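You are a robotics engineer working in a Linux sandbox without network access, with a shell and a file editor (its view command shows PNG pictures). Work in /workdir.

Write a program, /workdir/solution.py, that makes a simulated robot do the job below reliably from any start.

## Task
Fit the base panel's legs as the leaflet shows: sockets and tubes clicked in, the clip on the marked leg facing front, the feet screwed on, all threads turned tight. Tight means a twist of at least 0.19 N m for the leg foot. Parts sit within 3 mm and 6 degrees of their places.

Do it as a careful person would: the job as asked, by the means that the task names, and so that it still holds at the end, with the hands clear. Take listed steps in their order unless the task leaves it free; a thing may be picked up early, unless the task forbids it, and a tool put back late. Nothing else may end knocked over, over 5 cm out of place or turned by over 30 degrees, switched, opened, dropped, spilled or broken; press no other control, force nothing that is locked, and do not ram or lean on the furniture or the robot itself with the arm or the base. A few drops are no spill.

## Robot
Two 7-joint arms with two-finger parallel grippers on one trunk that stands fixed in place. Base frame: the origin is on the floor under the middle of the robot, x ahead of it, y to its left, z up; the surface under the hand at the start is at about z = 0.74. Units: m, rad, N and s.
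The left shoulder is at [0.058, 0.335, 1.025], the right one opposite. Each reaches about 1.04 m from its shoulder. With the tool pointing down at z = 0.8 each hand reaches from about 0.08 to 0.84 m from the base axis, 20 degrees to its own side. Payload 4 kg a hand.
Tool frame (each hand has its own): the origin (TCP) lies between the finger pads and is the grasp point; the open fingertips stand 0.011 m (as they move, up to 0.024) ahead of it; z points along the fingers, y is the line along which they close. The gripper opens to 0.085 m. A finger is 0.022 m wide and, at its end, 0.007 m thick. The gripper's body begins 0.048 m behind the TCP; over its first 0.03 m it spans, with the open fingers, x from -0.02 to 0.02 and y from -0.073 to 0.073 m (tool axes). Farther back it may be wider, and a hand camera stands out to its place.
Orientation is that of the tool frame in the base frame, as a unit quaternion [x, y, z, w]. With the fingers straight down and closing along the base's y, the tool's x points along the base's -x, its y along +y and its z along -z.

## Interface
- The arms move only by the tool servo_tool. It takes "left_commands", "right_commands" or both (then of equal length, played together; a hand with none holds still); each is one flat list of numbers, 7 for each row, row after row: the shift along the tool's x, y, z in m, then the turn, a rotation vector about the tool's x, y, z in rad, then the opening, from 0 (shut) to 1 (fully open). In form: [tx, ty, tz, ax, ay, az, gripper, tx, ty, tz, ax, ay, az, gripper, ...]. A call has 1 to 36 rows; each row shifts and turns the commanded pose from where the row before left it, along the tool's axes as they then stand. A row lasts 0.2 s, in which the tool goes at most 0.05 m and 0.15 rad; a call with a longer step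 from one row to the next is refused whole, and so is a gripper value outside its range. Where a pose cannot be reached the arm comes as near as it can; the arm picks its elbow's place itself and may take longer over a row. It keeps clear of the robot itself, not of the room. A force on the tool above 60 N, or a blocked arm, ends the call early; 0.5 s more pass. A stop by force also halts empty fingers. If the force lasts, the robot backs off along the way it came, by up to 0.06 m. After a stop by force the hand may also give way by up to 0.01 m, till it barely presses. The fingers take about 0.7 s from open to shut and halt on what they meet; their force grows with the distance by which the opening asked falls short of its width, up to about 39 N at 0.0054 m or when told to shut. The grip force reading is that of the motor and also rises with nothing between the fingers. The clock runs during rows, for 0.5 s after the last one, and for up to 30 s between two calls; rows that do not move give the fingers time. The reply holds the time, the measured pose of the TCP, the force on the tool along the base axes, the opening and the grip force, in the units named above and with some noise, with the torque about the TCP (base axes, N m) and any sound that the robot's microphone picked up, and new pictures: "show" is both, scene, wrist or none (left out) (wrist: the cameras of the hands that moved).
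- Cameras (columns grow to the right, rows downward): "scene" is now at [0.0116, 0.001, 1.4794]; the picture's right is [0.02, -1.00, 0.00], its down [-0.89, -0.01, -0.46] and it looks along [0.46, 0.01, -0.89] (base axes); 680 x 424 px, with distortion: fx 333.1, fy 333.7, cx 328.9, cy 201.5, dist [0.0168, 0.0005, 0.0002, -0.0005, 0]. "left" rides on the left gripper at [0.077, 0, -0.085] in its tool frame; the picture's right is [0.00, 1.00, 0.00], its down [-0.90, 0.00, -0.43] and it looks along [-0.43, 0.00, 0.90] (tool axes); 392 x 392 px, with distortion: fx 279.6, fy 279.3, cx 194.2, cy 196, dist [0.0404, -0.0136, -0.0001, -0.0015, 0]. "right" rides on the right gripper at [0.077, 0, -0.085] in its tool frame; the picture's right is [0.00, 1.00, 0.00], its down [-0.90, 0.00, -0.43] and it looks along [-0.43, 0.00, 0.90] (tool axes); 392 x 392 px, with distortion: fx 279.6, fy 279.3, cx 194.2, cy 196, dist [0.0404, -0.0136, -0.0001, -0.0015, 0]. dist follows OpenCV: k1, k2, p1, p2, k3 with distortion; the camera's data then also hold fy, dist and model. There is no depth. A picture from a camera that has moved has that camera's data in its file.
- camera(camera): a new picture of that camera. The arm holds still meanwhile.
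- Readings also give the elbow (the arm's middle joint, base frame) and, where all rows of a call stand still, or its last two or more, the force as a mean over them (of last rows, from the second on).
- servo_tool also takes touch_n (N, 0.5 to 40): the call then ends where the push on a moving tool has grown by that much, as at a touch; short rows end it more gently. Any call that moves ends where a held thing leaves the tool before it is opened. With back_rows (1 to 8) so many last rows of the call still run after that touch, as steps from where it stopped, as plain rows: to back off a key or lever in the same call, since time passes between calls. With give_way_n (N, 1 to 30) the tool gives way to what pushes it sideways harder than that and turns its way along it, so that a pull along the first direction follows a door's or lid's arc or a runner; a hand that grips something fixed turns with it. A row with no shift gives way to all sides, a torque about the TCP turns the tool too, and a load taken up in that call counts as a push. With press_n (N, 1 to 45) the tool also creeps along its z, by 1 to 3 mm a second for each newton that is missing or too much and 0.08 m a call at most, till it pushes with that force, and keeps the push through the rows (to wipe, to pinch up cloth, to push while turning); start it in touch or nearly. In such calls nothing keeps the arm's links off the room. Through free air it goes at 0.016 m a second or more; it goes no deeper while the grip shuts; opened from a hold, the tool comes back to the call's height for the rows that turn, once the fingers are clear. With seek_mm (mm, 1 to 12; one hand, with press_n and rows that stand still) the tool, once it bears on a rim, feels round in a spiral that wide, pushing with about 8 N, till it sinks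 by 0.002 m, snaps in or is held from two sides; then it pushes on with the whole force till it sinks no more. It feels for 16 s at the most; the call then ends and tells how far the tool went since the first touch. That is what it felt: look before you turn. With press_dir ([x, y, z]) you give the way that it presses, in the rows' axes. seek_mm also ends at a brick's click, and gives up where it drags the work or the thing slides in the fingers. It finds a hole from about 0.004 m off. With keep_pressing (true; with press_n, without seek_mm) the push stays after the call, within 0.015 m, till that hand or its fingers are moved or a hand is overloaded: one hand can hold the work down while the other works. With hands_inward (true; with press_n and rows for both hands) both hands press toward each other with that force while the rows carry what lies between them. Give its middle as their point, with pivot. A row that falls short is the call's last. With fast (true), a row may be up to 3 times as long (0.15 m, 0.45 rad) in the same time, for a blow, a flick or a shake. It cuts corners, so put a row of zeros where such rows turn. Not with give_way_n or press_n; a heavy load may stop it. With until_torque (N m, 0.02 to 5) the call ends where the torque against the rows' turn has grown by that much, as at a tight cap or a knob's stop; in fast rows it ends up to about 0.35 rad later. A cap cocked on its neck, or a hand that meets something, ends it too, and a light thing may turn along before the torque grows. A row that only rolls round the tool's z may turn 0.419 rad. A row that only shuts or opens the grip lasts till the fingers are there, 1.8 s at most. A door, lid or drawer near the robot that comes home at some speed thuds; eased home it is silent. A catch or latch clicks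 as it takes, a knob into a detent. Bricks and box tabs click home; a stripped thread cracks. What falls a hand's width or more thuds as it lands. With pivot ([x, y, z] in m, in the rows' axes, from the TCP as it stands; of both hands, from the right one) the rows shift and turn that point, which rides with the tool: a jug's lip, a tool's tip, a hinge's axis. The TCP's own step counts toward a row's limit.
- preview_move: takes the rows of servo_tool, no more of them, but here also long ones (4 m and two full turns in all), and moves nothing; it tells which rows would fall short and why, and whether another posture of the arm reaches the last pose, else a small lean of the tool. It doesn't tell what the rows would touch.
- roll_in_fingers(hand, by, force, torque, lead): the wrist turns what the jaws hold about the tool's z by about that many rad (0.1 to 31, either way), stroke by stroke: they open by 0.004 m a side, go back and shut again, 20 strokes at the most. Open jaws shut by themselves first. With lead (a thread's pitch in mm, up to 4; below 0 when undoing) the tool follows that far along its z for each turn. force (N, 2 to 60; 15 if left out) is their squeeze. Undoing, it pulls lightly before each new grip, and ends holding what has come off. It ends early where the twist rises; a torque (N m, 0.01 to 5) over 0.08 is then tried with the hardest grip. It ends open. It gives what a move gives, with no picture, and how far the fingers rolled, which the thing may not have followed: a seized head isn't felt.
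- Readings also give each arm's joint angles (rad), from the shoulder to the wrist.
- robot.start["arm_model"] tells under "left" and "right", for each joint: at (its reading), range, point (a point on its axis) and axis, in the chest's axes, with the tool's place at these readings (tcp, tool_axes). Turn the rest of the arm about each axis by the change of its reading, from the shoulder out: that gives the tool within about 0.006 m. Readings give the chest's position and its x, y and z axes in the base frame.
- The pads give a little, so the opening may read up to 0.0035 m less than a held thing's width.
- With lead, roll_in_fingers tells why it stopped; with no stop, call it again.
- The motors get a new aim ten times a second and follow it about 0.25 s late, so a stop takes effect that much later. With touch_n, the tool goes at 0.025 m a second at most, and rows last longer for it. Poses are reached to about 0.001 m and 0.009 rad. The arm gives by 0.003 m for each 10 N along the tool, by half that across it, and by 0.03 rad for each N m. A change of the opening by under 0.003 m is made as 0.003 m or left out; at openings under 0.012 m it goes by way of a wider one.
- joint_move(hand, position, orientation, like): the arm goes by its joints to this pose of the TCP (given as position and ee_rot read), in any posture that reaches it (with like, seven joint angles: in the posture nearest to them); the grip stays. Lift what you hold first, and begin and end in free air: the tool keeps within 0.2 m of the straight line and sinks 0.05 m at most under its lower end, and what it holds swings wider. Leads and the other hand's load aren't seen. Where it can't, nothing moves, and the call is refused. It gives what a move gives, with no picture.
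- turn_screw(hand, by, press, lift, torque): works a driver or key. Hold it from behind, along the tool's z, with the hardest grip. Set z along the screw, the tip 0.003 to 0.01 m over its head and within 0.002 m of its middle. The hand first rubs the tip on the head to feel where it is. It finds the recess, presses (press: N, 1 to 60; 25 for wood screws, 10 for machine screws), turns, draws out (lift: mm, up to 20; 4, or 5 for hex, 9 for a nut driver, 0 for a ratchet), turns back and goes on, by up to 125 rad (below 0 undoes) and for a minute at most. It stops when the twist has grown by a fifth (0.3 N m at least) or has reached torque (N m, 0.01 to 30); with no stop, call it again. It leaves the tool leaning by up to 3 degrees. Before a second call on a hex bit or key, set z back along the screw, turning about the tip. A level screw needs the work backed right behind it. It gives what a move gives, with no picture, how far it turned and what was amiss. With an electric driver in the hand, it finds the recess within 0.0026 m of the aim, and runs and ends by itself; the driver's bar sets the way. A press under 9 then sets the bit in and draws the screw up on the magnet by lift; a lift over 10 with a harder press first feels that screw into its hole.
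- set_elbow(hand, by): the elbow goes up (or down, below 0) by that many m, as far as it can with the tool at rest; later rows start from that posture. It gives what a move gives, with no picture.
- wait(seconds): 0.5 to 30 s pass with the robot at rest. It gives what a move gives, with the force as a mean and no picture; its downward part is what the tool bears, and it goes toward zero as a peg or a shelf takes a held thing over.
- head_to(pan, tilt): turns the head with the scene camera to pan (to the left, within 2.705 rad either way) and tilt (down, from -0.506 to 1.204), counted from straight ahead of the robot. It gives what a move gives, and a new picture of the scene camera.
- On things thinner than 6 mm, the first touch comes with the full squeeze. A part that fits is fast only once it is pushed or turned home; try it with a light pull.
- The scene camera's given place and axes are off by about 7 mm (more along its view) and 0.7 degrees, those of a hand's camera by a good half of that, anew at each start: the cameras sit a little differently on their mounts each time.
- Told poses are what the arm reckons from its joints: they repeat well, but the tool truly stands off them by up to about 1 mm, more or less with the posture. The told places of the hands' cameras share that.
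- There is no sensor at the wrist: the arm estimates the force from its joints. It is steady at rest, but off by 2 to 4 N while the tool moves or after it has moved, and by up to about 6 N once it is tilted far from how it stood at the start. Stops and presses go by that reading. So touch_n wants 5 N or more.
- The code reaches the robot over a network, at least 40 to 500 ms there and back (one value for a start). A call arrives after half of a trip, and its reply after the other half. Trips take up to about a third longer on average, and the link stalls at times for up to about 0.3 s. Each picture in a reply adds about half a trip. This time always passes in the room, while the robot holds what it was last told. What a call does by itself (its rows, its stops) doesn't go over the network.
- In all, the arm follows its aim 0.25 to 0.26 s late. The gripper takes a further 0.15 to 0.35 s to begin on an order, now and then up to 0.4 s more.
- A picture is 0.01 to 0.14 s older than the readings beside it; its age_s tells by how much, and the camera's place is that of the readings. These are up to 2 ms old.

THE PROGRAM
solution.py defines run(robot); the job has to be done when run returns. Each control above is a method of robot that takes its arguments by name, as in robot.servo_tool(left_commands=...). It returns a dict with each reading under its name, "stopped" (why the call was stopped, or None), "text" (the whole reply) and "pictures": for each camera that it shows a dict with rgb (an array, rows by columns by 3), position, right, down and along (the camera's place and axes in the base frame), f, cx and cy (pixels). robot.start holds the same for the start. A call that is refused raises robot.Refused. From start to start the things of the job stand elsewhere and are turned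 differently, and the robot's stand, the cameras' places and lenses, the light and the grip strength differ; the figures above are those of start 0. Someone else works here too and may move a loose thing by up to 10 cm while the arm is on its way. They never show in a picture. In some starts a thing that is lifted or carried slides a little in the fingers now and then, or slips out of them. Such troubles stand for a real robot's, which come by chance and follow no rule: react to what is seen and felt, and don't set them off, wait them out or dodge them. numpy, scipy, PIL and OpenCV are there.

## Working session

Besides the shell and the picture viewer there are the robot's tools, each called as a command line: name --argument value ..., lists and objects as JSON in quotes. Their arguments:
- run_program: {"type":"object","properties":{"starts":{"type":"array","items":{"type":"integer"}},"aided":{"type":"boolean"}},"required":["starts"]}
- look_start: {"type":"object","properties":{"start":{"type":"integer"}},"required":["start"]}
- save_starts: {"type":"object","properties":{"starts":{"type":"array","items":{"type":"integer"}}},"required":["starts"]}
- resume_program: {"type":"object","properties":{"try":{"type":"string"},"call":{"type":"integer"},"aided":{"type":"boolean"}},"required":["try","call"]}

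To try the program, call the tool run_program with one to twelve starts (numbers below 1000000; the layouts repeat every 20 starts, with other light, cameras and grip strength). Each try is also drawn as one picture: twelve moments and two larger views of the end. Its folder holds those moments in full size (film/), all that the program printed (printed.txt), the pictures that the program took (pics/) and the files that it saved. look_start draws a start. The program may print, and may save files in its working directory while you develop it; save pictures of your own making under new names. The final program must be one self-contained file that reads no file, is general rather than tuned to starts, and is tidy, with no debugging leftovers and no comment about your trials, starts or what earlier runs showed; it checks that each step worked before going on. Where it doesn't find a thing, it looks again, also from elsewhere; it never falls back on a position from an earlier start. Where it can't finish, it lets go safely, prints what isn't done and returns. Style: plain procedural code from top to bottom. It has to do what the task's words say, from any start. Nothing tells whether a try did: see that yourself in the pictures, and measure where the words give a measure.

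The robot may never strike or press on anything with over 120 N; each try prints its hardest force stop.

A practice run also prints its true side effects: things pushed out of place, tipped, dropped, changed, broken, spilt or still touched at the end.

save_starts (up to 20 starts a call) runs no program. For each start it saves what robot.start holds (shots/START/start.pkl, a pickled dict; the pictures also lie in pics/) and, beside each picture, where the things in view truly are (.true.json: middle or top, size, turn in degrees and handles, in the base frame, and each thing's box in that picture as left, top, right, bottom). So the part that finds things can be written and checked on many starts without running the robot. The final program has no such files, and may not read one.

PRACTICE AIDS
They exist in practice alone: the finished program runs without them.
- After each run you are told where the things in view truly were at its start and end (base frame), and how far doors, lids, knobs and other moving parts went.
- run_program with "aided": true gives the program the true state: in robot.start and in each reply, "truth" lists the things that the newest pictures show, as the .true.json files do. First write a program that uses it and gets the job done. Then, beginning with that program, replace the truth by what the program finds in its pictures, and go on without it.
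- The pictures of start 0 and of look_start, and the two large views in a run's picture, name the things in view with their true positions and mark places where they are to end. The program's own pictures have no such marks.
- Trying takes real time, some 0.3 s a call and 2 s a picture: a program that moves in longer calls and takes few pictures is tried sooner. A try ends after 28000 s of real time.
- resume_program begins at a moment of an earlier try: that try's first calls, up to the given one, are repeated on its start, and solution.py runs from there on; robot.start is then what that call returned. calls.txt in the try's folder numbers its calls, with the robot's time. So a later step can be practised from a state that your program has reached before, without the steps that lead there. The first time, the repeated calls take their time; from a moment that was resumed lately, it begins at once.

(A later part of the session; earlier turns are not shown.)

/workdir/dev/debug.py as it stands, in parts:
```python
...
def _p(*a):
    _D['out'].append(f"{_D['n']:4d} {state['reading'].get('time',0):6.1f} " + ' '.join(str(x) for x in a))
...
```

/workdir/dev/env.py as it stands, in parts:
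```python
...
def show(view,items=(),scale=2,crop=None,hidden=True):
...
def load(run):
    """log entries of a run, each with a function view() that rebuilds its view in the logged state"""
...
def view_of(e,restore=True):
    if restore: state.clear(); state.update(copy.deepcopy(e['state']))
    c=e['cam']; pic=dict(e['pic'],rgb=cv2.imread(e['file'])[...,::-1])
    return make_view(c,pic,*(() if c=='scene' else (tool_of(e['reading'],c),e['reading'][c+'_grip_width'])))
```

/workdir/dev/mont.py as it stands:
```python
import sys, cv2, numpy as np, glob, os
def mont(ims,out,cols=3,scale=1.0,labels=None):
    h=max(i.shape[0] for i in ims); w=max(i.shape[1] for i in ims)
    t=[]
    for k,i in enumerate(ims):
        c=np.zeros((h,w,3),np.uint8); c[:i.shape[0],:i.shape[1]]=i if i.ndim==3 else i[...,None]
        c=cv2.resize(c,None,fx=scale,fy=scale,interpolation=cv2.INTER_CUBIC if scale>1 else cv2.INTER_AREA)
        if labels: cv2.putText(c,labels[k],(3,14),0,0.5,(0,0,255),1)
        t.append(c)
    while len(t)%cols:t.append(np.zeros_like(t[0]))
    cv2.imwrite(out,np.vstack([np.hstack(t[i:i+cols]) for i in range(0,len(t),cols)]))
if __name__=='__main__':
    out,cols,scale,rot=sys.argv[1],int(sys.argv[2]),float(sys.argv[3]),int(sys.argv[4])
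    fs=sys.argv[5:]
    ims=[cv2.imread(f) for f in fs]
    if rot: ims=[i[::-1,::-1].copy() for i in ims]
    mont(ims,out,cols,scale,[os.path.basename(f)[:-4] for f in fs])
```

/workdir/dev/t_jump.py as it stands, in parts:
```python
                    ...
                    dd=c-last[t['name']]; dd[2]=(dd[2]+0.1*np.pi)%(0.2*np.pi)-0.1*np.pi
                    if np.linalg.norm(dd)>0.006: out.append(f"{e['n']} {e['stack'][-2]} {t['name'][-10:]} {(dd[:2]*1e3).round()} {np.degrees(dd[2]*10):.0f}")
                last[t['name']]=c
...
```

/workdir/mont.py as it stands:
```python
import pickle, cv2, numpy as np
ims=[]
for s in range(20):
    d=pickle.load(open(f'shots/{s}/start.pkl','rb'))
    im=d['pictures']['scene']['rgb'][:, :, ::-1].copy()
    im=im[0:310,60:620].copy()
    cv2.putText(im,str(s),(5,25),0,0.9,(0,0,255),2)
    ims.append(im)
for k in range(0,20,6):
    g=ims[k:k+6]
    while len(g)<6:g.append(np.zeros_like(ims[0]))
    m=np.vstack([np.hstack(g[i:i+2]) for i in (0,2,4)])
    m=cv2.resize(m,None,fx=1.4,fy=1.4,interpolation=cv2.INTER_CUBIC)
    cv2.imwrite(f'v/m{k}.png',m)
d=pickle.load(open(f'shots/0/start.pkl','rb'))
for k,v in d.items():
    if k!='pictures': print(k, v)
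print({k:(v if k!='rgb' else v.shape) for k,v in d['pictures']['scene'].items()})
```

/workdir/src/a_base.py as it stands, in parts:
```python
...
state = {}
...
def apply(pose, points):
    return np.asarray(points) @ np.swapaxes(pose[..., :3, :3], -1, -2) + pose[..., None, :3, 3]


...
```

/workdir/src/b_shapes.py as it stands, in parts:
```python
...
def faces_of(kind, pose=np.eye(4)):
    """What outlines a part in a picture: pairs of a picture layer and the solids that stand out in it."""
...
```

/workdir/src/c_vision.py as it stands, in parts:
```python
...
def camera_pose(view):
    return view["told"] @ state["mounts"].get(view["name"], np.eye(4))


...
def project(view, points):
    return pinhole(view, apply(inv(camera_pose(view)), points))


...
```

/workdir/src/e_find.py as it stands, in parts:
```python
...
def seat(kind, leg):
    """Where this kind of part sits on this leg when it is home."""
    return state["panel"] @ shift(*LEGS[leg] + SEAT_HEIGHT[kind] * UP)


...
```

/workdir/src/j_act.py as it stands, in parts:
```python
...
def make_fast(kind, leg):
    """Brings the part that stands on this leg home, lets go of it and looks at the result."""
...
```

```bash
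cd /workdir && sed -n 200,320p src/e_find.py; cat > dev/t_clipyaw.py <<'EOF'
import sys,pickle,numpy as np
for run in sys.argv[1:]:
    D=pickle.load(open(f'/workdir/runs/{run}/log.pkl','rb'))
    print('==',run); last=None
    for e in D['log']:
        if not any(k[0]=='clip' for k in e['state']['fitted']) or not e['truth']: continue
        c=[t for t in e['truth'] if t['name'].endswith('clip')]; P=[t for t in e['truth'] if 'panel' in t['name']]
        if not P: continue
        s=(None if not c else round((c[0]['yaw']-P[0]['yaw']+180)%360-180), np.round(P[0]['centre'][:2],3).tolist(), P[0]['yaw'])
        if s!=last and (c or last is None or s[1:]!=last[1:]): print(e['n'],e['stack'][-3:-1],'marked',e['state']['marked'],'pend',e['state']['pending'],[k[1] for k in e['state']['fitted'] if k[0]=='foot'],s); last=s
EOF
python dev/t_clipyaw.py 029_start34 029_start69 029_start38 029_start32 029_start33
```

```text
        top = top_view(masked(view, parts_mask(view, known_parts(), 0)), support + 0.019, cell, ("white",))
        image = np.where(top["hidden"], 0.6, np.maximum(top["white"], 0.5)).astype(np.float32)
        on_box = silhouette(top, [box_solid(box or panel_box())], (box or panel_box())["pose"])
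        where = (~top["hidden"] & (on_box if box else ~on_box)).astype(np.uint8)
        patch = dict(name=None, size=(65, 65), told=frame(np.diag([1.0, -1.0, -1.0]), (0, 0, 10)),
                     lens=np.array([[10 / cell, 0, 32], [0, 10 / cell, 32], [0, 0, 1]]))
        options = []
        for turned in spin(np.radians(np.arange(0, 360, 15))):
            whole, bore = (silhouette(patch, solids, turned) for _, solids in faces_of("clip"))
            bright, near = whole & ~bore, widen(whole, 4)
            kernel = bright / bright.sum() - (near & ~bright) / (near & ~bright).sum()
            _, score, _, best = cv2.minMaxLoc(cv2.filter2D(image, -1, kernel.astype(np.float32)), where)
            options.append((score, shift(*unproject(top, np.array(best), support + 0.019) - 0.019 * UP) @ turned))
        options.sort(key=lambda option: -option[0])
        guesses += [dict(kind="clip", pose=pose, odds=1) for score, pose in options[:each] if score > 0.06]
    return guesses


def carved_starts(kind, views, point):
    """Poses of every attitude about the middle of the black or pale thing that these views show near the point."""
    across = np.arange(-0.06, 0.061, 0.005)
    grid = block(point[0] + across, point[1] + across, state["table"] + across + 0.065)
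    if kind == "clip":
        views = [clear_of(view, [panel_box()]) for view in views]
    pixels = [project(view, grid) for view in views]
    seen = np.array([~is_hidden(view, where) for view, where in zip(views, pixels)])
    shows = np.array([sample(view[TINT[kind]], where) > 0.5 for view, where in zip(views, pixels)])
    bulk = grid[(shows | ~seen).all(axis=0) & (seen.sum(axis=0) >= max(len(views) - 1, 2))]
    rots = Rotation.create_group("I").as_matrix() @ turn((0.2, 0.3, 0))
    return list(frame(rots, np.median(bulk, axis=0) - rots @ MIDDLE[kind])) if len(bulk) > 60 else []


def clip_starts(views, point):
    """Level and leaning poses about the clips that these views suggest near the point."""
    guesses = [guess for view in views for guess in clip_guesses(view, 1) if norm(middle_of(guess) - point) < 0.05]
    steps = [np.zeros(6)] + [np.r_[0, 0, 0.01, lean] for lean in disc(0.4, 0)[::8]]
    return [nudge(guess["pose"], step, middle_of(guess)) for guess in guesses for step in steps]


def turned_over(part):
    """The pose of a tube or clip that lies in the same place the other way round."""
    return part["pose"] @ shift(z={"tube": 0.1, "clip": 0.018}[part["kind"]]) @ pitch(np.pi)


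def leaning_guesses(kind, views, point):
    """Parts that fit what these views show near the point, however they lie."""
    starts = carved_starts(kind, views, point) + (clip_starts(views, point) if kind == "clip" else [])
    fits = [fit_pose(views, faces_of(kind, start), start, LEANING, (24, 16, 10, 6), centre=MIDDLE[kind])
            for start in starts]
    guesses = [dict(kind=kind, pose=pose, odds=1) for pose, _, _ in sorted(fits, key=lambda fit: -fit[2])[:10]]
    return guesses + [dict(guess, pose=turned_over(guess)) for guess in guesses if kind == "clip"]


def sees(view, part):
    points = apply(part["pose"], np.vstack(SOLIDS[part["kind"]]))
    nearest = apply(inv(camera_pose(view)), points)[:, 2].min()
    return nearest > 0.05 and is_hidden(view, project(view, points)).mean() < 0.4


def refit(part, views, others, spread=RESTING):
    """The part with its pose fitted to those views that see it, and how well it fits there; None if none does."""
    kind = part["kind"]
    views = [masked(view, parts_mask(view, others, 1)) for view in views if sees(view, part)]
    views = [view for view in views if sees(view, part)] or views
    if not views:
        return None
    pose, share, count = fit_pose(views, faces_of(kind, part["pose"]), part["pose"], spread, (8, 5, 3, 2, 1.5),
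                                  centre=MIDDLE[kind])
    if kind != "clip":
        glare = 0.8 if kind == "foot" else 0.5  # flat black faces shine grey against the light
        inside = np.concatenate([(view["dark"] + glare * view["pale"])[~widen(~silhouette(view, SOLIDS[kind], pose), 2)
                                                                        & ~view["hidden"]] for view in views])
        share *= ramp(inside.sum() / max(len(inside), 1), 0.45, 0.85)
    known = part.get("known", False) or part.get("views", 0) > 1
    return dict(part, pose=pose, merit=share * ramp(count, 5, 25), views=len(views), known=known)


def open_legs(kind):
    legs = [state["marked"]] if kind == "clip" else range(len(LEGS))
    return [leg for leg in legs if (kind, leg) not in state["fitted"]]


def unfitted(kind):
    return len(open_legs(kind))


def adopt(guesses, views):
    """Adds the guess that fits the views best to the loose parts, if it fits well and its place is free."""
    guesses = [guess for guess in (refit(guess, views, known_parts()) for guess in guesses)
               if guess is not None and guess["merit"] > 0.5 and covers(state["top"], middle_of(guess))
               and all(norm((middle_of(guess) - middle_of(part))[:2]) > 0.028 for part in known_parts())]
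    if guesses:
        state["loose"].append(max(guesses, key=lambda guess: guess["merit"] * guess["odds"] + 0.15 * guess["known"]))


def update_parts(views):
    """Brings the list of loose parts up to date: parts that these views contradict leave it, new ones join it."""
    views = [clear_of_furniture(view) for view in views]
    for part in state["loose"]:
        part.update(refit(part, views, [other for other in known_parts() if other is not part]) or {"views": 0})
    doubtful = [part for part in state["loose"] if part["views"] and part["merit"] < 0.8]
    state["loose"] = [part for part in state["loose"] if not (part["views"] and part["merit"] < 0.8)]
    kinds = [kind for kind in COUNT if kind != "clip" and unfitted(kind)]
    for view in views:
        top = top_view(view, state["table"] + 0.025, CELL, ("dark",))
        for pixel in patches(masked(top, parts_mask(top, known_parts(), 1)), "dark", 0.022):
            taken = parts_mask(top, known_parts(), 1)
            if kinds and not taken[pixel[::-1]] and covers(state["top"], unproject(top, pixel, state["table"] + 0.025)):
                near = [part for part in doubtful if parts_mask(top, [part], 0)[pixel[::-1]]]
                adopt(near + black_guesses(masked(top, taken), pixel, kinds), views)
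        if unfitted("clip") and not any(part["merit"] > 0.7 for part in loose_parts("clip")):
            adopt([part for part in doubtful if part["kind"] == "clip"] + clip_guesses(view), views)
    for part in doubtful:
        adopt([part], views)
    ranked = sorted(state["loose"], key=lambda part: -part["merit"] * part["odds"] - 0.1 * min(part["views"], 2))
    state["loose"] = [part for kind in COUNT for part in [p for p in ranked if p["kind"] == kind][:unfitted(kind)]]


== 029_start34
299 ['work', 'make_fast'] marked 2 pend ('clip', 2) [] (-1, [0.407, -0.081], -93.0)
482 ['work', 'make_fast'] marked 2 pend None [0, 1, 2] (19, [0.396, -0.087], -98.0)
502 ['make_fast', 'grip_standing'] marked 2 pend ('foot', 3) [0, 1, 2, 3] (20, [0.396, -0.087], -98.0)
542 ['work', 'make_fast'] marked 2 pend None [0, 1, 2, 3] (19, [0.396, -0.087], -98.0)
== 029_start69
368 ['work', 'make_fast'] marked 2 pend ('clip', 2) [] (0, [0.366, 0.027], -95.0)
615 ['work', 'make_fast'] marked 2 pend None [0, 1, 2, 3] (40, [0.375, 0.019], -99.0)
== 029_start38
311 ['work', 'make_fast'] marked 2 pend ('clip', 2) [] (2, [0.455, -0.015], -94.0)
365 ['work', 'make_fast'] marked 2 pend None [1] (2, [0.455, -0.014], -94.0)
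471 ['work', 'make_fast'] marked 2 pend None [1, 2, 3] (3, [0.454, -0.013], -95.0)
545 ['work', 'make_fast'] marked 2 pend None [1, 2, 3, 0] (3, [0.454, -0.012], -95.0)
== 029_start32
412 ['work', 'make_fast'] marked 2 pend ('clip', 2) [] (-2, [0.349, 0.084], -91.0)
432 ['make_fast', 'grip_standing'] marked 2 pend ('foot', 0) [0] (-2, [0.349, 0.085], -91.0)
579 ['work', 'survey'] marked 2 pend ('foot', 2) [0, 1, 2] (2, [0.387, 0.069], -106.0)
615 ['work', 'make_fast'] marked 2 pend None [0, 1, 2] (2, [0.388, 0.069], -106.0)
== 029_start33
314 ['work', 'make_fast'] marked 2 pend ('clip', 2) [] (0, [0.421, 0.018], -94.0)
425 ['work', 'make_fast'] marked 2 pend None [1, 2] (0, [0.422, 0.019], -94.0)
```

```bash
cd /workdir && grep -n "panel d\|=====\|!!\|feels_tight [TF]" runs/029_start34/trace.txt | awk '$2>295' | cut -c1-170; echo; awk '$1>=468 && $1<=483' runs/029_start34/trace.txt | cut -c1-260
```

```text
210: 299  690.6 panel d [-0.1  0.1] -0.0 err [0.3 0.1] 0.0
212: 299  690.6 ===== foot loose fff cpu 73
224: 324  759.0 panel d [-0.5  0.7] -0.1 err [-0.2  0.8] -0.1
230: 331  771.2 panel d [-0.4 -0.3] 0.0 err [-0.6  0.4] -0.0
265: 364  903.4 feels_tight True idle 0.09 M 0.85 {('foot', 0): np.float64(0.0)}
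267: 367  906.6 panel d [0.1 0.3] 0.0 err [-0.4  0.7] -0.0
269: 367  906.6 ===== foot loose fff cpu 80
282: 389  961.1 panel d [ 0.1 -0.2] 0.0 err [-0.3  0.5] 0.0
325: 428 1097.5 feels_tight False idle 0.14 M 0.52 {('foot', 1): np.float64(0.2)}
329: 431 1101.5 feels_tight True idle 0.14 M 0.92 {('foot', 1): np.float64(0.2)}
330: 434 1104.4 panel d [-0.3  0. ] -0.0 err [-0.7  0.5] -0.0
332: 434 1104.4 ===== foot loose ff cpu 85
344: 447 1135.1 panel d [0.4 0.3] -0.0 err [-0.3  0.8] -0.1
382: 479 1263.7 feels_tight True idle 0.16 M 1.00 {}
383: 482 1266.7 panel d [-11.1  -6.6] -4.5 err [-0.4  0.3] 0.4
385: 482 1266.7 ===== foot loose f cpu 88
396: 495 1290.5 panel d [-0.3  0.5] -0.0 err [-0.8  0.7] 0.4
404: 502 1301.7 panel d [ 0.5 -0.5] 0.1 err [-0.3  0.3] 0.5
443: 539 1435.2 feels_tight True idle 0.08 M 0.88 {('foot', 3): np.float64(0.1)}
444: 542 1438.2 panel d [-0.1  0. ] -0.1 err [-0.4  0.3] 0.5
447: 547 1453.0 panel d [ 0.4 -0.3] -0.0 err [ 0.1 -0.1] 0.4
449: 549 1458.1 panel d [-0.1  0.2] -0.0 err [-0.1  0.1] 0.4

 468 1211.2    let_go/set_grip {} p [0.3242 0.0588 0.8906] F [0.3 0.7 0.6] M [-0.04 -0.12  0.1 ] w 0.0727 j7 -2.196 []
 469 1216.4    screw_home/roll_tool {} p [0.3243 0.059  0.8903] F [ 0.2 -0.8  1.5] M [ 0.32 -0.11  0.17] w 0.0727 j7 2.218 []
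 470 1218.4    shut_on/set_grip {} p [0.3243 0.059  0.8906] F [ 0.4 -0.6  1.5] M [ 0.3  -0.09  0.16] w 0.0576 j7 2.217 []
 471 1220.8    screw_home/roll_tool {'until_torque': 0.9} p [0.324  0.059  0.8898] F [-0.5 -0.3  0.8] M [ 0.17 -0.11  0.13] w 0.0576 j7 1.162 []
 472 1228.3    screw_home/roll_tool {'until_torque': 0.45, 'press_n': 8} p [0.3243 0.0587 0.8895] F [-0.8 -1.6  6. ] M [-0.06 -0.05  0.17] w 0.0576 j7 0.714 []
 473 1235.8    screw_home/roll_tool {'until_torque': 0.45, 'press_n': 8} p [0.3241 0.0589 0.8892] F [-0.6 -0.7  7.1] M [-0.24  0.36  0.24] w 0.0576 j7 0.274 []
 474 1243.3    screw_home/roll_tool {'until_torque': 0.45, 'press_n': 8} p [0.324  0.0592 0.8886] F [-0.3 -1.7  9.6] M [0.11 0.65 0.4 ] w 0.0576 j7 -0.155 []
 475 1250.8    screw_home/roll_tool {'until_torque': 0.45, 'press_n': 8} p [0.3242 0.0594 0.8882] F [-1.1 -3.   7.3] M [0.75 0.55 0.16] w 0.0576 j7 -0.585 []
 476 1258.3    screw_home/roll_tool {'until_torque': 0.45, 'press_n': 8} p [0.3242 0.0596 0.8881] F [ 0.8 -2.3  9.3] M [0.82 0.3  0.34] w 0.0576 j7 -1.002 []
 477 1261.9    screw_home/roll_tool {'until_torque': 0.45, 'press_n': 8} p [0.3243 0.0595 0.888 ] F [-0.1 -2.1  0. ] M [ 0.43 -0.15  0.19] w 0.0576 j7 -1.155 ['stopped in row 15 (right hand): the torque grew by the amount asked; the commanded pose is now the m
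 478 1262.8    screw_home/feels_tight {} p [0.3243 0.0593 0.888 ] F [-0.3 -2.1  0. ] M [ 0.37 -0.14  0.36] w 0.0576 j7 -1.157 []
 479 1263.7    screw_home/feels_tight {} p [0.3244 0.0592 0.888 ] F [ 0.2 -2.2  0.3] M [ 0.34 -0.14  1.  ] w 0.0576 j7 -1.157 []
 479 1263.7 feels_tight True idle 0.16 M 1.00 {}
 482 1266.7 panel d [-11.1  -6.6] -4.5 err [-0.4  0.3] 0.4
 482 1266.7 standing foot 2 right z 0.1 yaw 0.0 true z 0.865 yaw 175.0
 482 1266.7 ===== foot loose f cpu 88
 482 1266.7 take right [ 0.3052 -0.3606  0.7732] tilt 0 leg 3 cost 0.1
```

```bash
cd /workdir && cat > dev/t_clipv.py <<'EOF'
exec(open('/workdir/dev/env.py').read())
run=sys.argv[1]; lo=int(sys.argv[2])
L=load(run); ims=[]
for e in L:
    if e['n']<lo or e['cam']=='scene' and len(sys.argv)<4: continue
    v=view_of(e); home=seat('clip',state['marked'])
    c=project(v,apply(home,[(0,-0.015,0.02)]))[0]
    if (c<0).any() or (c>np.array(v['size'][::-1])).any() or (inv(camera_pose(v))@home)[2,3]<0.05: continue
    im=show(v,[(faces_of('clip',home),home)],2,(c,70),hidden=False)
    cv2.putText(im,f"{e['n']} {e['stack'][-2]}",(3,14),0,0.5,(0,255,255),1); ims.append(im)
while len(ims)%5: ims.append(ims[0]*0)
cv2.imwrite('/workdir/v/clipv.png',np.vstack([np.hstack(ims[i:i+5]) for i in range(0,len(ims),5)]))
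EOF
OPENBLAS_NUM_THREADS=1 python dev/t_clipv.py 029_start34 295 && cp v/clipv.png v/clipv34.png && OPENBLAS_NUM_THREADS=1 python dev/t_clipv.py 029_start69 365 && cp v/clipv.png v/clipv69.png
```

```text
(no output)
```

View /workdir/v/clipv34.png

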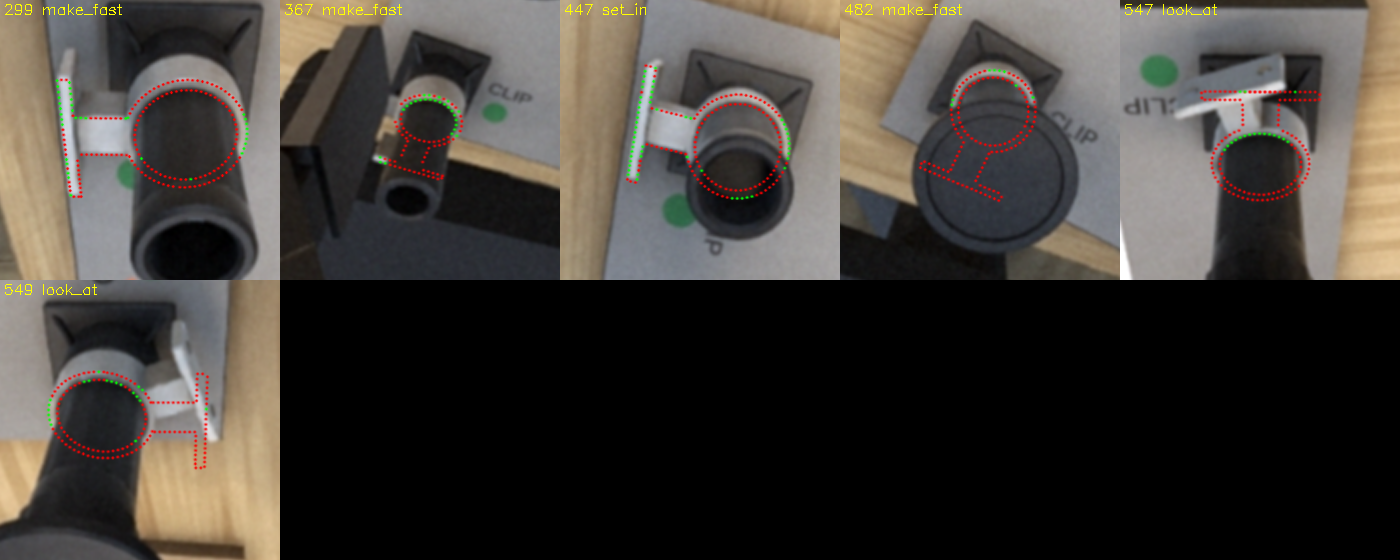

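View /workdir/v/clipv69.png

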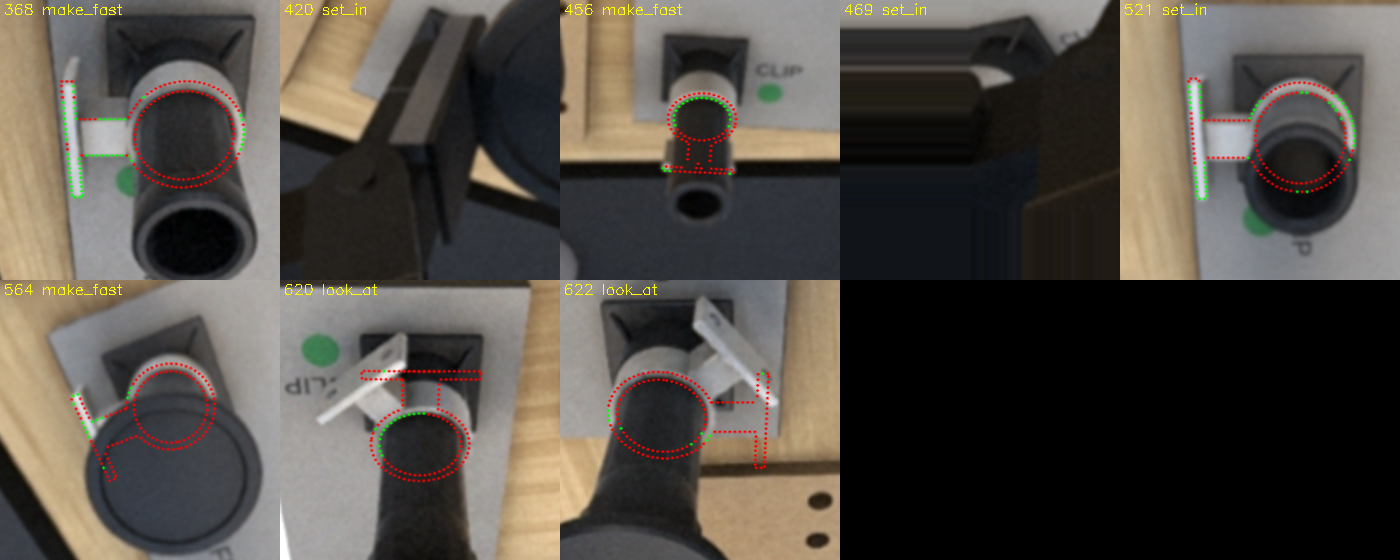

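```bash
cd /workdir && grep -n "panel d\|=====\|!!\|feels_tight [TF]" runs/029_start32/trace.txt | awk '$2>410' | cut -c1-170; echo; awk '$1>=560 && $1<=576' runs/029_start32/trace.txt | cut -c1-220; echo; awk '$1>=604 && $1<=616' runs/029_start69/trace.txt | cut -c1-220; cat dev/r_foot.py; cat build.py
```

```text
299: 412  913.5 panel d [-0.1 -0.1] -0.0 err [ 0.2 -0.3] -0.4
301: 412  913.5 ===== foot loose f cpu 75
311: 425  940.2 panel d [-0.   0.8] 0.1 err [0.1 0.4] -0.3
317: 432  951.8 panel d [-0.1  0.1] 0.1 err [ 0.1 -0.5] -0.2
356: 469 1088.1 feels_tight True idle 0.04 M 0.88 {('foot', 0): np.float64(0.0)}
357: 472 1091.0 panel d [-0.6  0. ] -0.1 err [-0.5 -0.5] -0.2
359: 472 1091.0 ===== foot loose  cpu 78
360: 472 1091.0 !! fit_next no foot is in sight and in reach
371: 504 1187.0 ===== foot loose fff cpu 87
382: 517 1215.9 panel d [ 0.3 -1.5] 0.1 err [-0.2 -1.9] -0.2
419: 551 1352.4 feels_tight True idle 0.01 M 0.84 {('foot', 1): np.float64(0.0)}
420: 554 1355.5 panel d [0.7 1.3] -0.1 err [ 0.5 -0.6] -0.3
422: 554 1355.5 ===== foot loose ff cpu 90
433: 567 1381.5 panel d [-0.1  0.1] -0.0 err [ 0.4 -0.5] -0.3
444: 575 1401.5 !! screw_home the fingers have missed the foot
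445: 575 1401.5 !! make_fast the fingers have missed the foot
453: 582 1422.6 panel d [-0.3  0.2] -0.0 err [ 0.  -0.1] -0.1
485: 612 1521.2 feels_tight True idle 0.08 M 0.86 {('foot', 2): np.float64(1.8)}
487: 615 1524.1 panel d [ 0.2 -0.1] 0.0 err [-0.8 -0.2] -0.0
489: 615 1524.1 ===== foot loose f cpu 94
500: 628 1553.0 panel d [ 0.4 -0.3] 0.1 err [-0.4 -0.5] 0.0
507: 635 1564.9 panel d [ 0.2 -0.2] -0.1 err [-0.2 -0.7] -0.1
543: 670 1666.5 feels_tight False idle 0.04 M 0.03 {('foot', 3): np.float64(2.0)}
559: 684 1711.0 feels_tight False idle 0.07 M 0.34 {('foot', 3): np.float64(0.2)}
565: 688 1714.8 feels_tight True idle 0.08 M 0.94 {('foot', 3): np.float64(0.2)}
567: 691 1717.7 panel d [-0.2  0.2] 0.1 err [-0.4 -0.5] 0.0
569: 693 1722.2 panel d [-0.2 -0.1] 0.0 err [-0.6 -0.7] 0.0

 562 1373.0    close_on/slide {'touch_n': 8} p [ 0.3734 -0.2477  0.7915] F [-1.   0.5 -0.4] M [-0.08 -0.05 -0.04] w 0.0724 j7 -1.532 []
 563 1374.7 grip slant 1 lean 0 w 0.0576 f 36.7 [1.2516 0.4524 0.0005]
 565 1376.6 see_grip d [ 0.9 -0.8 -0.8] [-0.1 -0.   0.9] err [ 1.9  0.4 -1.5] tilt 1.0/0
 565 1376.6 set_in 2 210
 566 1381.5 hover slant 0 [ 0.    -0.03   0.051]
 567 1381.5 see_grip d [ 0.1 -0.2 -0.4] [-0.   0.1 -0.4] err [ 1.2  0.4 -0.7] tilt 0.1/1
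 567 1381.5 panel d [-0.1  0.1] -0.0 err [ 0.4 -0.5] -0.3
 567 1381.5 seat 2 [-0.2 -0.3] [0.2623 0.2213 0.8414]
 570 1387.0    lower/slide {'touch_n': 7} p [0.2625 0.2224 0.9058] F [-0.4 -1.   1.4] M [ 0.15 -0.12 -0.09] w 0.0576 j7 -0.209 ["stopped in row 6 (right hand): the force on the tool changed by as much as was asked; the c
 570 1387.0 set_in -> True h 17.1
 570 1387.0 make_fast
 570 1387.0 screw_home
 571 1391.0    screw_home/roll_tool {'until_torque': 0.9} p [0.2627 0.221  0.9044] F [ 3.8 -3.2 -0.4] M [ 0.07 -0.05 -0.15] w 0.0576 j7 -2.276 []
 572 1392.7    let_go/set_grip {} p [0.2619 0.2222 0.9046] F [-0.9 -1.  -0.3] M [ 0.05 -0.15 -0.07] w 0.0721 j7 -2.278 []
 573 1398.0    screw_home/roll_tool {} p [0.2624 0.2219 0.9043] F [-1.5 -1.2  0. ] M [ 0.12 -0.06 -0.09] w 0.0721 j7 2.327 []
 574 1399.7    shut_on/set_grip {} p [0.2623 0.2218 0.904 ] F [-1.5 -1.1 -0.1] M [ 0.12 -0.05 -0.08] w 0.0 j7 2.325 []
 575 1401.5    shut_on/set_grip {} p [0.2623 0.2218 0.904 ] F [-1.6 -1.2 -0.1] M [ 0.12 -0.07 -0.08] w 0.0721 j7 2.325 []
 575 1401.5 !! screw_home the fingers have missed the foot
 575 1401.5 !! make_fast the fingers have missed the foot
 575 1401.5 back_off
 576 1403.0 survey

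 604 1467.4    screw_home/roll_tool {'until_torque': 0.45, 'press_n': 8} p [ 0.2639 -0.1001  0.8899] F [-5.3 -3.6  7.9] M [-0.26 -0.35 -0.07] w 0.0572 j7 -1.37 []
 605 1472.7    screw_home/roll_tool {'until_torque': 0.45, 'press_n': 8} p [ 0.264  -0.1001  0.8894] F [-5.2 -3.3  8.5] M [-0.2  -0.22  0.04] w 0.0572 j7 -1.625 []
 606 1474.3    let_go/set_grip {} p [ 0.264  -0.1002  0.8895] F [-0.6 -1.  -1.3] M [-0.01 -0.15 -0.02] w 0.0716 j7 -1.627 []
 607 1477.8    screw_home/roll_tool {} p [ 0.2647 -0.0994  0.8869] F [-1.  -0.8 -2.2] M [ 0.   -0.15  0.05] w 0.0716 j7 1.189 []
 607 1477.8   off screw_home/roll_tool 9 [-0.8  0.7  2.6] [-0.006  0.004 -0.005] q0 [ 0.049  0.429 -1.04   2.155  0.517  0.829 -1.627] q [-0.047  1.157 -1.827  2.155  1.089  1.538  1.189] model [ 0.36 -0.38  0.79  2.06] 
 608 1479.6    shut_on/set_grip {} p [ 0.2647 -0.0995  0.8872] F [-0.2 -1.3  0.3] M [-0.01 -0.06  0.05] w 0.0576 j7 1.19 []
 609 1487.0    screw_home/roll_tool {'until_torque': 0.45, 'press_n': 8} p [ 0.2648 -0.0996  0.8869] F [ 0.  -3.   6.8] M [0.13 0.11 0.03] w 0.0576 j7 0.768 []
 610 1494.2    screw_home/roll_tool {'until_torque': 0.45, 'press_n': 8} p [ 0.2645 -0.0998  0.8867] F [ 0.1 -0.9 -0.6] M [ 0.03  0.1  -0.02] w 0.0576 j7 0.497 ['stopped in row 24 (right hand): the torque grew by the amo
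 611 1494.9    screw_home/feels_tight {} p [ 0.2645 -0.0999  0.8867] F [ 0.2 -1.  -0.7] M [0.02 0.1  0.14] w 0.0576 j7 0.497 []
 612 1495.7    screw_home/feels_tight {} p [ 0.2645 -0.0999  0.8867] F [ 0.9 -1.2 -0.6] M [0.03 0.11 0.74] w 0.0576 j7 0.496 []
 612 1495.7 feels_tight True idle 0.00 M 0.74 {}
 615 1498.4 panel d [ 9.7 -7.8] -4.5 err [-0.3  0.4] -0.2
 615 1498.4 standing foot 3 right z -0.8 yaw 0.0 true z 0.865 yaw 46.0
 616 1502.0 go calls 1 q [-0.883  0.806 -1.883  1.597  0.777  1.775  0.986] model [ 0.51 -0.21  1.43  1.63]
def resumed():
    make_fast(*state['pending'])
import sys,glob,pickle,zlib,base64
s=''.join(open(f).read().rstrip('\n')+'\n\n\n' for f in sorted(glob.glob('/workdir/src/*.py'))).rstrip('\n')+'\n'
if len(sys.argv)>1:
    s+=open('/workdir/dev/debug.py').read()
    if len(sys.argv)>2:
        n=int(sys.argv[3]); st=pickle.load(open(f'/workdir/runs/{sys.argv[2]}/log.pkl','rb'))['snaps'][n]
        s+=f"RESUME={base64.b64encode(zlib.compress(pickle.dumps(st)))!r}\nRESUME_N={n}\n"+open(sys.argv[4]).read()
compile(s,'solution.py','exec'); open('/workdir/solution.py','w').write(s); print(s.count('\n'),'lines')
```

```bash
cd /workdir && python - <<'EOF'
import pickle
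for r in ('029_start34','029_start69','029_start32'):
    print(r,sorted(pickle.load(open(f'runs/{r}/log.pkl','rb'))['snaps'])[-14:])
EOF
cat > dev/r_jump.py <<'EOF'
def resumed():
    global call
    c0=call
    def call(control, **a):
        r=c0(control, **a)
        T=r.get('truth') or []
        _p('      T', [(t['name'].split()[-1], np.round(t['centre'],4).tolist(), t['yaw'], t['tilt']) for t in T if t['name'].endswith(('panel','clip'))])
        return r
    make_fast(*state['pending'])
EOF
grep -n " make_fast$\| screw_home$" runs/029_start34/trace.txt | tail -6;  grep -n " make_fast$\| screw_home$" runs/029_start69/trace.txt | tail -3; sed -n 470,484p runs/029_start34/calls.txt | cut -c1-250
```

```text
029_start34 [329, 336, 367, 387, 392, 434, 445, 450, 482, 493, 498, 500, 507, 549]
029_start69 [389, 398, 418, 423, 456, 467, 472, 508, 519, 524, 564, 575, 580, 622]
029_start32 [520, 554, 565, 570, 575, 576, 579, 587, 615, 626, 631, 633, 640, 693]
286: 392  966.8 make_fast
287: 392  966.8 screw_home
349: 450 1140.9 make_fast
350: 450 1140.9 screw_home
401: 498 1296.0 make_fast
409: 507 1309.8 screw_home
390: 524 1213.7 screw_home
452: 580 1372.3 make_fast
453: 580 1372.3 screw_home
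470 1218.4 s servo_tool
471 1220.8 s servo_tool
472 1228.3 s servo_tool
473 1235.8 s servo_tool
474 1243.3 s servo_tool
475 1250.8 s servo_tool
476 1258.3 s servo_tool
477 1261.9 s servo_tool
478 1262.8 s servo_tool
479 1263.7 s servo_tool
480 1265.0 s servo_tool
481 1266.7 s servo_tool
482 1266.8 s camera
483 1272.0 s servo_tool
484 1272.2 s camera
```

```bash
cd /workdir && python build.py d 029_start34 450 dev/r_jump.py
```

```text
2096 lines
```

resume_program --try "029_start34" --call 450 --aided true

```text
start 34: the program ran to its end; ended at 1272 s after 33 calls; force stops 0; side effects: none; picture: runs/030_start34/film.png
truly, at the start (base frame, m): unit base panel middle [0.406, -0.08, 0.749], turned -93.0 degrees; leg clip middle [0.606, 0.335, 0.751], turned 42.0 degrees; leg socket middle [0.337, 0.32, 0.761], turned -103.0 degrees; leg tube middle [0.642, 0.163, 0.756], turned -95.0 degrees; leg foot middle [0.305, -0.361, 0.767], turned -82.0 degrees; leg socket middle [0.317, 0.238, 0.761], turned -103.0 degrees; leg tube middle [0.566, -0.308, 0.79], turned -99.0 degrees; leg foot middle [0.297, -0.519, 0.759], turned -144.0 degrees; leg socket middle [0.419, 0.301, 0.761], turned -103.0 degrees; leg tube middle [0.585, 0.202, 0.79], turned -80.0 degrees; leg foot middle [0.513, -0.386, 0.764], turned -111.0 degrees; leg socket middle [0.4, 0.218, 0.761], turned -103.0 degrees; leg tube middle [0.499, -0.308, 0.79], turned -104.0 degrees; leg foot middle [0.52, -0.529, 0.764], turned 158.0 degrees; leaflet middle [0.726, -0.194, 0.873], turned -93.0 degrees; foot board middle [0.353, -0.397, 0.752], turned -82.0 degrees
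truly, at the end (base frame, m): unit base panel middle [0.396, -0.087, 0.749], turned -98.0 degrees; leg clip middle [0.315, 0.058, 0.797], turned -79.0 degrees; leg socket middle [0.325, 0.059, 0.767], turned -98.0 degrees; leg tube middle [0.503, 0.035, 0.813], turned 118.0 degrees; leg foot middle [0.305, -0.361, 0.767], turned -82.0 degrees; leg socket middle [0.467, -0.232, 0.767], turned -98.0 degrees; leg tube middle [0.289, -0.209, 0.813], turned 7.0 degrees; leg foot middle [0.503, 0.035, 0.865], turned -95.0 degrees; leg socket middle [0.503, 0.035, 0.767], turned -98.0 degrees; leg tube middle [0.467, -0.232, 0.813], turned 40.0 degrees; leg foot middle [0.325, 0.059, 0.865], turned 77.0 degrees; leg socket middle [0.289, -0.209, 0.767], turned -98.0 degrees; leg tube middle [0.325, 0.059, 0.813], turned 21.0 degrees; leg foot middle [0.467, -0.232, 0.865], turned -90.0 degrees; socket board middle [0.368, 0.269, 0.746], turned -103.0 degrees
fitted 12 t 1271.5 calls 483
```

```bash
cd /workdir && tail -32 runs/030_start34/trace.txt | cut -c1-200
```

```text
 469 1217.9       T [('panel', [0.396, -0.087, 0.749], -98.0, 0), ('clip', [0.315, 0.058, 0.797], -79.0, 0)]
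 470 1219.8    shut_on/set_grip {} p [0.3243 0.0585 0.8907] F [-0.8 -0.5  0.8] M [ 0.25 -0.29  0.04] w 0.0576 j7 2.135 []
 470 1219.8       T [('panel', [0.396, -0.087, 0.749], -98.0, 0), ('clip', [0.315, 0.058, 0.797], -79.0, 0)]
 471 1222.3    screw_home/roll_tool {'until_torque': 0.9} p [0.3239 0.059  0.8901] F [-1.5 -1.   4.3] M [0.12 0.04 0.21] w 0.0572 j7 1.061 []
 471 1222.3       T [('panel', [0.396, -0.087, 0.749], -98.0, 0), ('clip', [0.315, 0.058, 0.797], -79.0, 0)]
 472 1229.8    screw_home/roll_tool {'until_torque': 0.45, 'press_n': 8} p [0.3239 0.0592 0.8898] F [-2.2 -0.5  7.1] M [-0.11  0.3   0.26] w 0.0572 j7 0.613 []
 472 1229.8       T [('panel', [0.396, -0.087, 0.749], -98.0, 0), ('clip', [0.315, 0.058, 0.797], -79.0, 0)]
 473 1237.3    screw_home/roll_tool {'until_torque': 0.45, 'press_n': 8} p [0.3239 0.0594 0.8895] F [-0.9  0.3  7. ] M [-0.28  0.49  0.17] w 0.0572 j7 0.175 []
 473 1237.3       T [('panel', [0.396, -0.087, 0.749], -98.0, 0), ('clip', [0.315, 0.058, 0.797], -79.0, 0)]
 474 1244.8    screw_home/roll_tool {'until_torque': 0.45, 'press_n': 8} p [0.324  0.0597 0.8891] F [0.9 0.6 8.2] M [-0.13  0.67  0.23] w 0.0572 j7 -0.255 []
 474 1244.8       T [('panel', [0.396, -0.087, 0.749], -98.0, 0), ('clip', [0.315, 0.058, 0.797], -79.0, 0)]
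 475 1252.3    screw_home/roll_tool {'until_torque': 0.45, 'press_n': 8} p [0.3245 0.06   0.8887] F [-0.3 -1.2  6.7] M [0.77 0.76 0.01] w 0.0572 j7 -0.681 []
 475 1252.3       T [('panel', [0.396, -0.087, 0.749], -98.0, 0), ('clip', [0.315, 0.058, 0.797], -79.0, 0)]
 476 1262.2    screw_home/roll_tool {'until_torque': 0.45, 'press_n': 8} p [0.325  0.06   0.8883] F [ 0.5 -1.1  8.5] M [0.58 0.29 0.37] w 0.0572 j7 -1.103 []
 476 1262.2       T [('panel', [0.396, -0.087, 0.749], -98.0, 0), ('clip', [0.315, 0.058, 0.797], -79.0, 0)]
 477 1265.8    screw_home/roll_tool {'until_torque': 0.45, 'press_n': 8} p [0.3254 0.0597 0.8882] F [-0.7 -1.4  1. ] M [ 0.35 -0.13  0.19] w 0.0572 j7 -1.257 ['stopped in row 15 (right hand): the torq
 477 1265.8       T [('panel', [0.396, -0.087, 0.749], -98.0, 0), ('clip', [0.315, 0.058, 0.797], -79.0, 0)]
 478 1266.7    screw_home/feels_tight {} p [0.3255 0.0597 0.8882] F [-0.1 -1.4  0.5] M [ 0.35 -0.19  0.29] w 0.0572 j7 -1.257 []
 478 1266.7       T [('panel', [0.396, -0.087, 0.749], -98.0, 0), ('clip', [0.315, 0.058, 0.797], -79.0, 0)]
 479 1267.6    screw_home/feels_tight {} p [0.3255 0.0596 0.8882] F [ 0.1 -1.5  0.5] M [ 0.35 -0.19  0.58] w 0.0572 j7 -1.258 []
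 479 1267.6       T [('panel', [0.396, -0.087, 0.749], -98.0, 0), ('clip', [0.315, 0.058, 0.797], -79.0, 0)]
 480 1268.5    screw_home/feels_tight {} p [0.3254 0.0596 0.8882] F [ 0.6 -1.6  0.6] M [ 0.33 -0.2   1.15] w 0.0572 j7 -1.26 []
 480 1268.5       T [('panel', [0.396, -0.087, 0.749], -98.0, 0), ('clip', [0.315, 0.058, 0.797], -79.0, 0)]
 480 1268.5   off screw_home/feels_tight 1 [-0.1 -0.  -0. ] [ 0.001  0.002 -0.026] q0 [ 0.41   0.749 -0.953  1.651  0.684  1.093 -1.258] q [ 0.41   0.749 -0.951  1.653  0.684  1.093 -1.26 ] model [ 0.
 480 1268.5 feels_tight True idle 0.17 M 1.15 {}
 481 1269.8       T [('panel', [0.396, -0.087, 0.749], -98.0, 0), ('clip', [0.315, 0.058, 0.797], -79.0, 0)]
 481 1269.8   off let_go/set_grip 1 [ 0.  -0.  -0.1] [-0.     0.     0.034] q0 [ 0.41   0.749 -0.951  1.653  0.684  1.093 -1.26 ] q [ 0.414  0.745 -0.942  1.653  0.677  1.089 -1.29 ] model [ 0.5  -0.3
 482 1271.5       T [('panel', [0.396, -0.087, 0.749], -98.0, 0), ('clip', [0.315, 0.058, 0.797], -79.0, 0)]
 483 1271.5       T [('panel', [0.396, -0.087, 0.749], -98.0, 0), ('clip', [0.315, 0.058, 0.797], -79.0, 0)]
 483 1271.5 panel d [-10.9  -6.5] -4.5 err [-0.2  0.4] 0.4
 483 1271.5 standing foot 2 right z 0.2 yaw 0.0 true z 0.865 yaw 175.0
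 483 1271.5 end [('clip', 2), ('foot', 0), ('foot', 1), ('foot', 2), ('socket', 0), ('socket', 1), ('socket', 2), ('socket', 3), ('tube', 0), ('tube', 1), ('tube', 2), ('tube', 3)] cpu 1
```

```bash
cd /workdir && head -42 runs/030_start34/trace.txt | cut -c1-180
```

```text
 450 1140.9 make_fast
 450 1140.9 screw_home
 451 1145.2    screw_home/roll_tool {'until_torque': 0.9} p [0.3249 0.0556 0.9036] F [ 1.3 -7.6  1. ] M [0.26 0.42 0.12] w 0.0576 j7 -2.143 []
 451 1145.2       T [('panel', [0.397, -0.09, 0.749], -97.0, 0), ('clip', [0.315, 0.054, 0.797], -78.0, 0)]
 452 1146.9    let_go/set_grip {} p [0.3249 0.0554 0.9037] F [-0.1 -1.6  0.7] M [0.37 0.1  0.1 ] w 0.072 j7 -2.142 []
 452 1146.9       T [('panel', [0.397, -0.09, 0.749], -97.0, 0), ('clip', [0.315, 0.054, 0.797], -78.0, 0)]
 453 1152.0    screw_home/roll_tool {} p [0.3243 0.0591 0.9038] F [-0.2  0.1  0.9] M [ 0.01 -0.02  0.07] w 0.072 j7 2.128 []
 453 1152.0       T [('panel', [0.397, -0.09, 0.749], -97.0, 0), ('clip', [0.315, 0.054, 0.797], -78.0, 0)]
 453 1152.0   off screw_home/roll_tool 12 [-2.7  2.6 -0.2] [-0.001 -0.003 -0.003] q0 [ 0.449  0.705 -0.89   1.613  0.606  1.14  -2.142] q [ 0.312  1.274 -1.763  1.611  1.269  1.761
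 454 1154.0    shut_on/set_grip {} p [0.3257 0.0583 0.9046] F [ 2.3 -3.7  3.2] M [0.25 0.13 0.15] w 0.0576 j7 2.124 []
 454 1154.0       T [('panel', [0.397, -0.09, 0.749], -97.0, 0), ('clip', [0.315, 0.054, 0.797], -78.0, 0)]
 455 1161.5    screw_home/roll_tool {'until_torque': 0.9} p [0.3229 0.061  0.9017] F [-3.9  1.3  1.7] M [ 0.48 -0.29  0.18] w 0.0576 j7 -2.094 []
 455 1161.5       T [('panel', [0.396, -0.087, 0.749], -98.0, 0), ('clip', [0.315, 0.058, 0.797], -79.0, 0)]
 456 1162.8    let_go/set_grip {} p [0.3239 0.0588 0.9007] F [-0.3 -0.5  0.2] M [ 0.06 -0.14  0.19] w 0.072 j7 -2.094 []
 456 1162.8       T [('panel', [0.396, -0.087, 0.749], -98.0, 0), ('clip', [0.315, 0.058, 0.797], -79.0, 0)]
 456 1162.8   off let_go/set_grip 1 [2.1 1.2 1. ] [-0.    -0.002 -0.002] q0 [ 0.494  0.665 -0.799  1.634  0.548  1.07  -2.094] q [ 0.497  0.67  -0.796  1.625  0.546  1.084 -2.094] 
 457 1167.8    screw_home/roll_tool {} p [0.3245 0.0595 0.9008] F [-0.3 -1.4  1. ] M [ 0.39 -0.16 -0.07] w 0.072 j7 2.093 []
 457 1167.8       T [('panel', [0.396, -0.087, 0.749], -98.0, 0), ('clip', [0.315, 0.058, 0.797], -79.0, 0)]
 458 1169.7    shut_on/set_grip {} p [0.3246 0.0594 0.9009] F [-0.3 -1.4  1. ] M [ 0.39 -0.14 -0.08] w 0.0576 j7 2.089 []
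 458 1169.7       T [('panel', [0.396, -0.087, 0.749], -98.0, 0), ('clip', [0.315, 0.058, 0.797], -79.0, 0)]
 459 1178.8    screw_home/roll_tool {'until_torque': 0.9} p [0.3246 0.0592 0.898 ] F [-0.3  3.2  1.4] M [ 0.31 -0.46  0.17] w 0.0576 j7 -2.136 []
 459 1178.8       T [('panel', [0.396, -0.087, 0.749], -98.0, 0), ('clip', [0.315, 0.058, 0.797], -79.0, 0)]
 460 1180.0    let_go/set_grip {} p [0.324  0.059  0.8971] F [ 0.4 -0.7  0.8] M [ 0.12 -0.17  0.16] w 0.072 j7 -2.135 []
 460 1180.0       T [('panel', [0.396, -0.087, 0.749], -98.0, 0), ('clip', [0.315, 0.058, 0.797], -79.0, 0)]
 461 1185.2    screw_home/roll_tool {} p [0.3241 0.059  0.8972] F [-0.4  0.   0.3] M [ 0.11 -0.13  0.05] w 0.072 j7 2.129 []
 461 1185.2       T [('panel', [0.396, -0.087, 0.749], -98.0, 0), ('clip', [0.315, 0.058, 0.797], -79.0, 0)]
 462 1187.1    shut_on/set_grip {} p [0.3241 0.0591 0.8978] F [-0.5 -0.2  0.3] M [ 0.18 -0.17  0.04] w 0.0576 j7 2.129 []
 462 1187.1       T [('panel', [0.396, -0.087, 0.749], -98.0, 0), ('clip', [0.315, 0.058, 0.797], -79.0, 0)]
 463 1194.7    screw_home/roll_tool {'until_torque': 0.9} p [0.3248 0.0591 0.8945] F [1.3 1.2 1.8] M [ 0.64 -0.13  0.19] w 0.0572 j7 -2.166 []
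 463 1194.7       T [('panel', [0.396, -0.087, 0.749], -98.0, 0), ('clip', [0.315, 0.058, 0.797], -79.0, 0)]
 464 1196.2    let_go/set_grip {} p [0.3239 0.0593 0.8936] F [-0.4 -0.5  0.2] M [ 0.23 -0.11  0.1 ] w 0.072 j7 -2.162 []
 464 1196.2       T [('panel', [0.396, -0.087, 0.749], -98.0, 0), ('clip', [0.315, 0.058, 0.797], -79.0, 0)]
 465 1201.5    screw_home/roll_tool {} p [0.3244 0.0591 0.8939] F [-0.2  0.1  0.3] M [ 0.11 -0.12  0.02] w 0.0716 j7 2.175 []
 465 1201.5       T [('panel', [0.396, -0.087, 0.749], -98.0, 0), ('clip', [0.315, 0.058, 0.797], -79.0, 0)]
 466 1203.5    shut_on/set_grip {} p [0.3243 0.059  0.8941] F [-0.4 -0.6  1.4] M [ 0.26 -0.15  0.1 ] w 0.0572 j7 2.176 []
 466 1203.5       T [('panel', [0.396, -0.087, 0.749], -98.0, 0), ('clip', [0.315, 0.058, 0.797], -79.0, 0)]
 467 1211.3    screw_home/roll_tool {'until_torque': 0.9} p [0.3248 0.0593 0.8909] F [ 0.7 -0.1  2.1] M [ 0.7  -0.23  0.11] w 0.0572 j7 -2.115 []
 467 1211.3       T [('panel', [0.396, -0.087, 0.749], -98.0, 0), ('clip', [0.315, 0.058, 0.797], -79.0, 0)]
 468 1212.5    let_go/set_grip {} p [0.3243 0.0589 0.8908] F [-0.6 -0.4  0.8] M [ 0.2  -0.34  0.02] w 0.0727 j7 -2.117 []
 468 1212.5       T [('panel', [0.396, -0.087, 0.749], -98.0, 0), ('clip', [0.315, 0.058, 0.797], -79.0, 0)]
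 469 1217.9    screw_home/roll_tool {} p [0.3244 0.0585 0.8906] F [-0.3 -1.2  0.2] M [ 0.31 -0.18  0.05] w 0.0727 j7 2.136 []
 469 1217.9       T [('panel', [0.396, -0.087, 0.749], -98.0, 0), ('clip', [0.315, 0.058, 0.797], -79.0, 0)]
```

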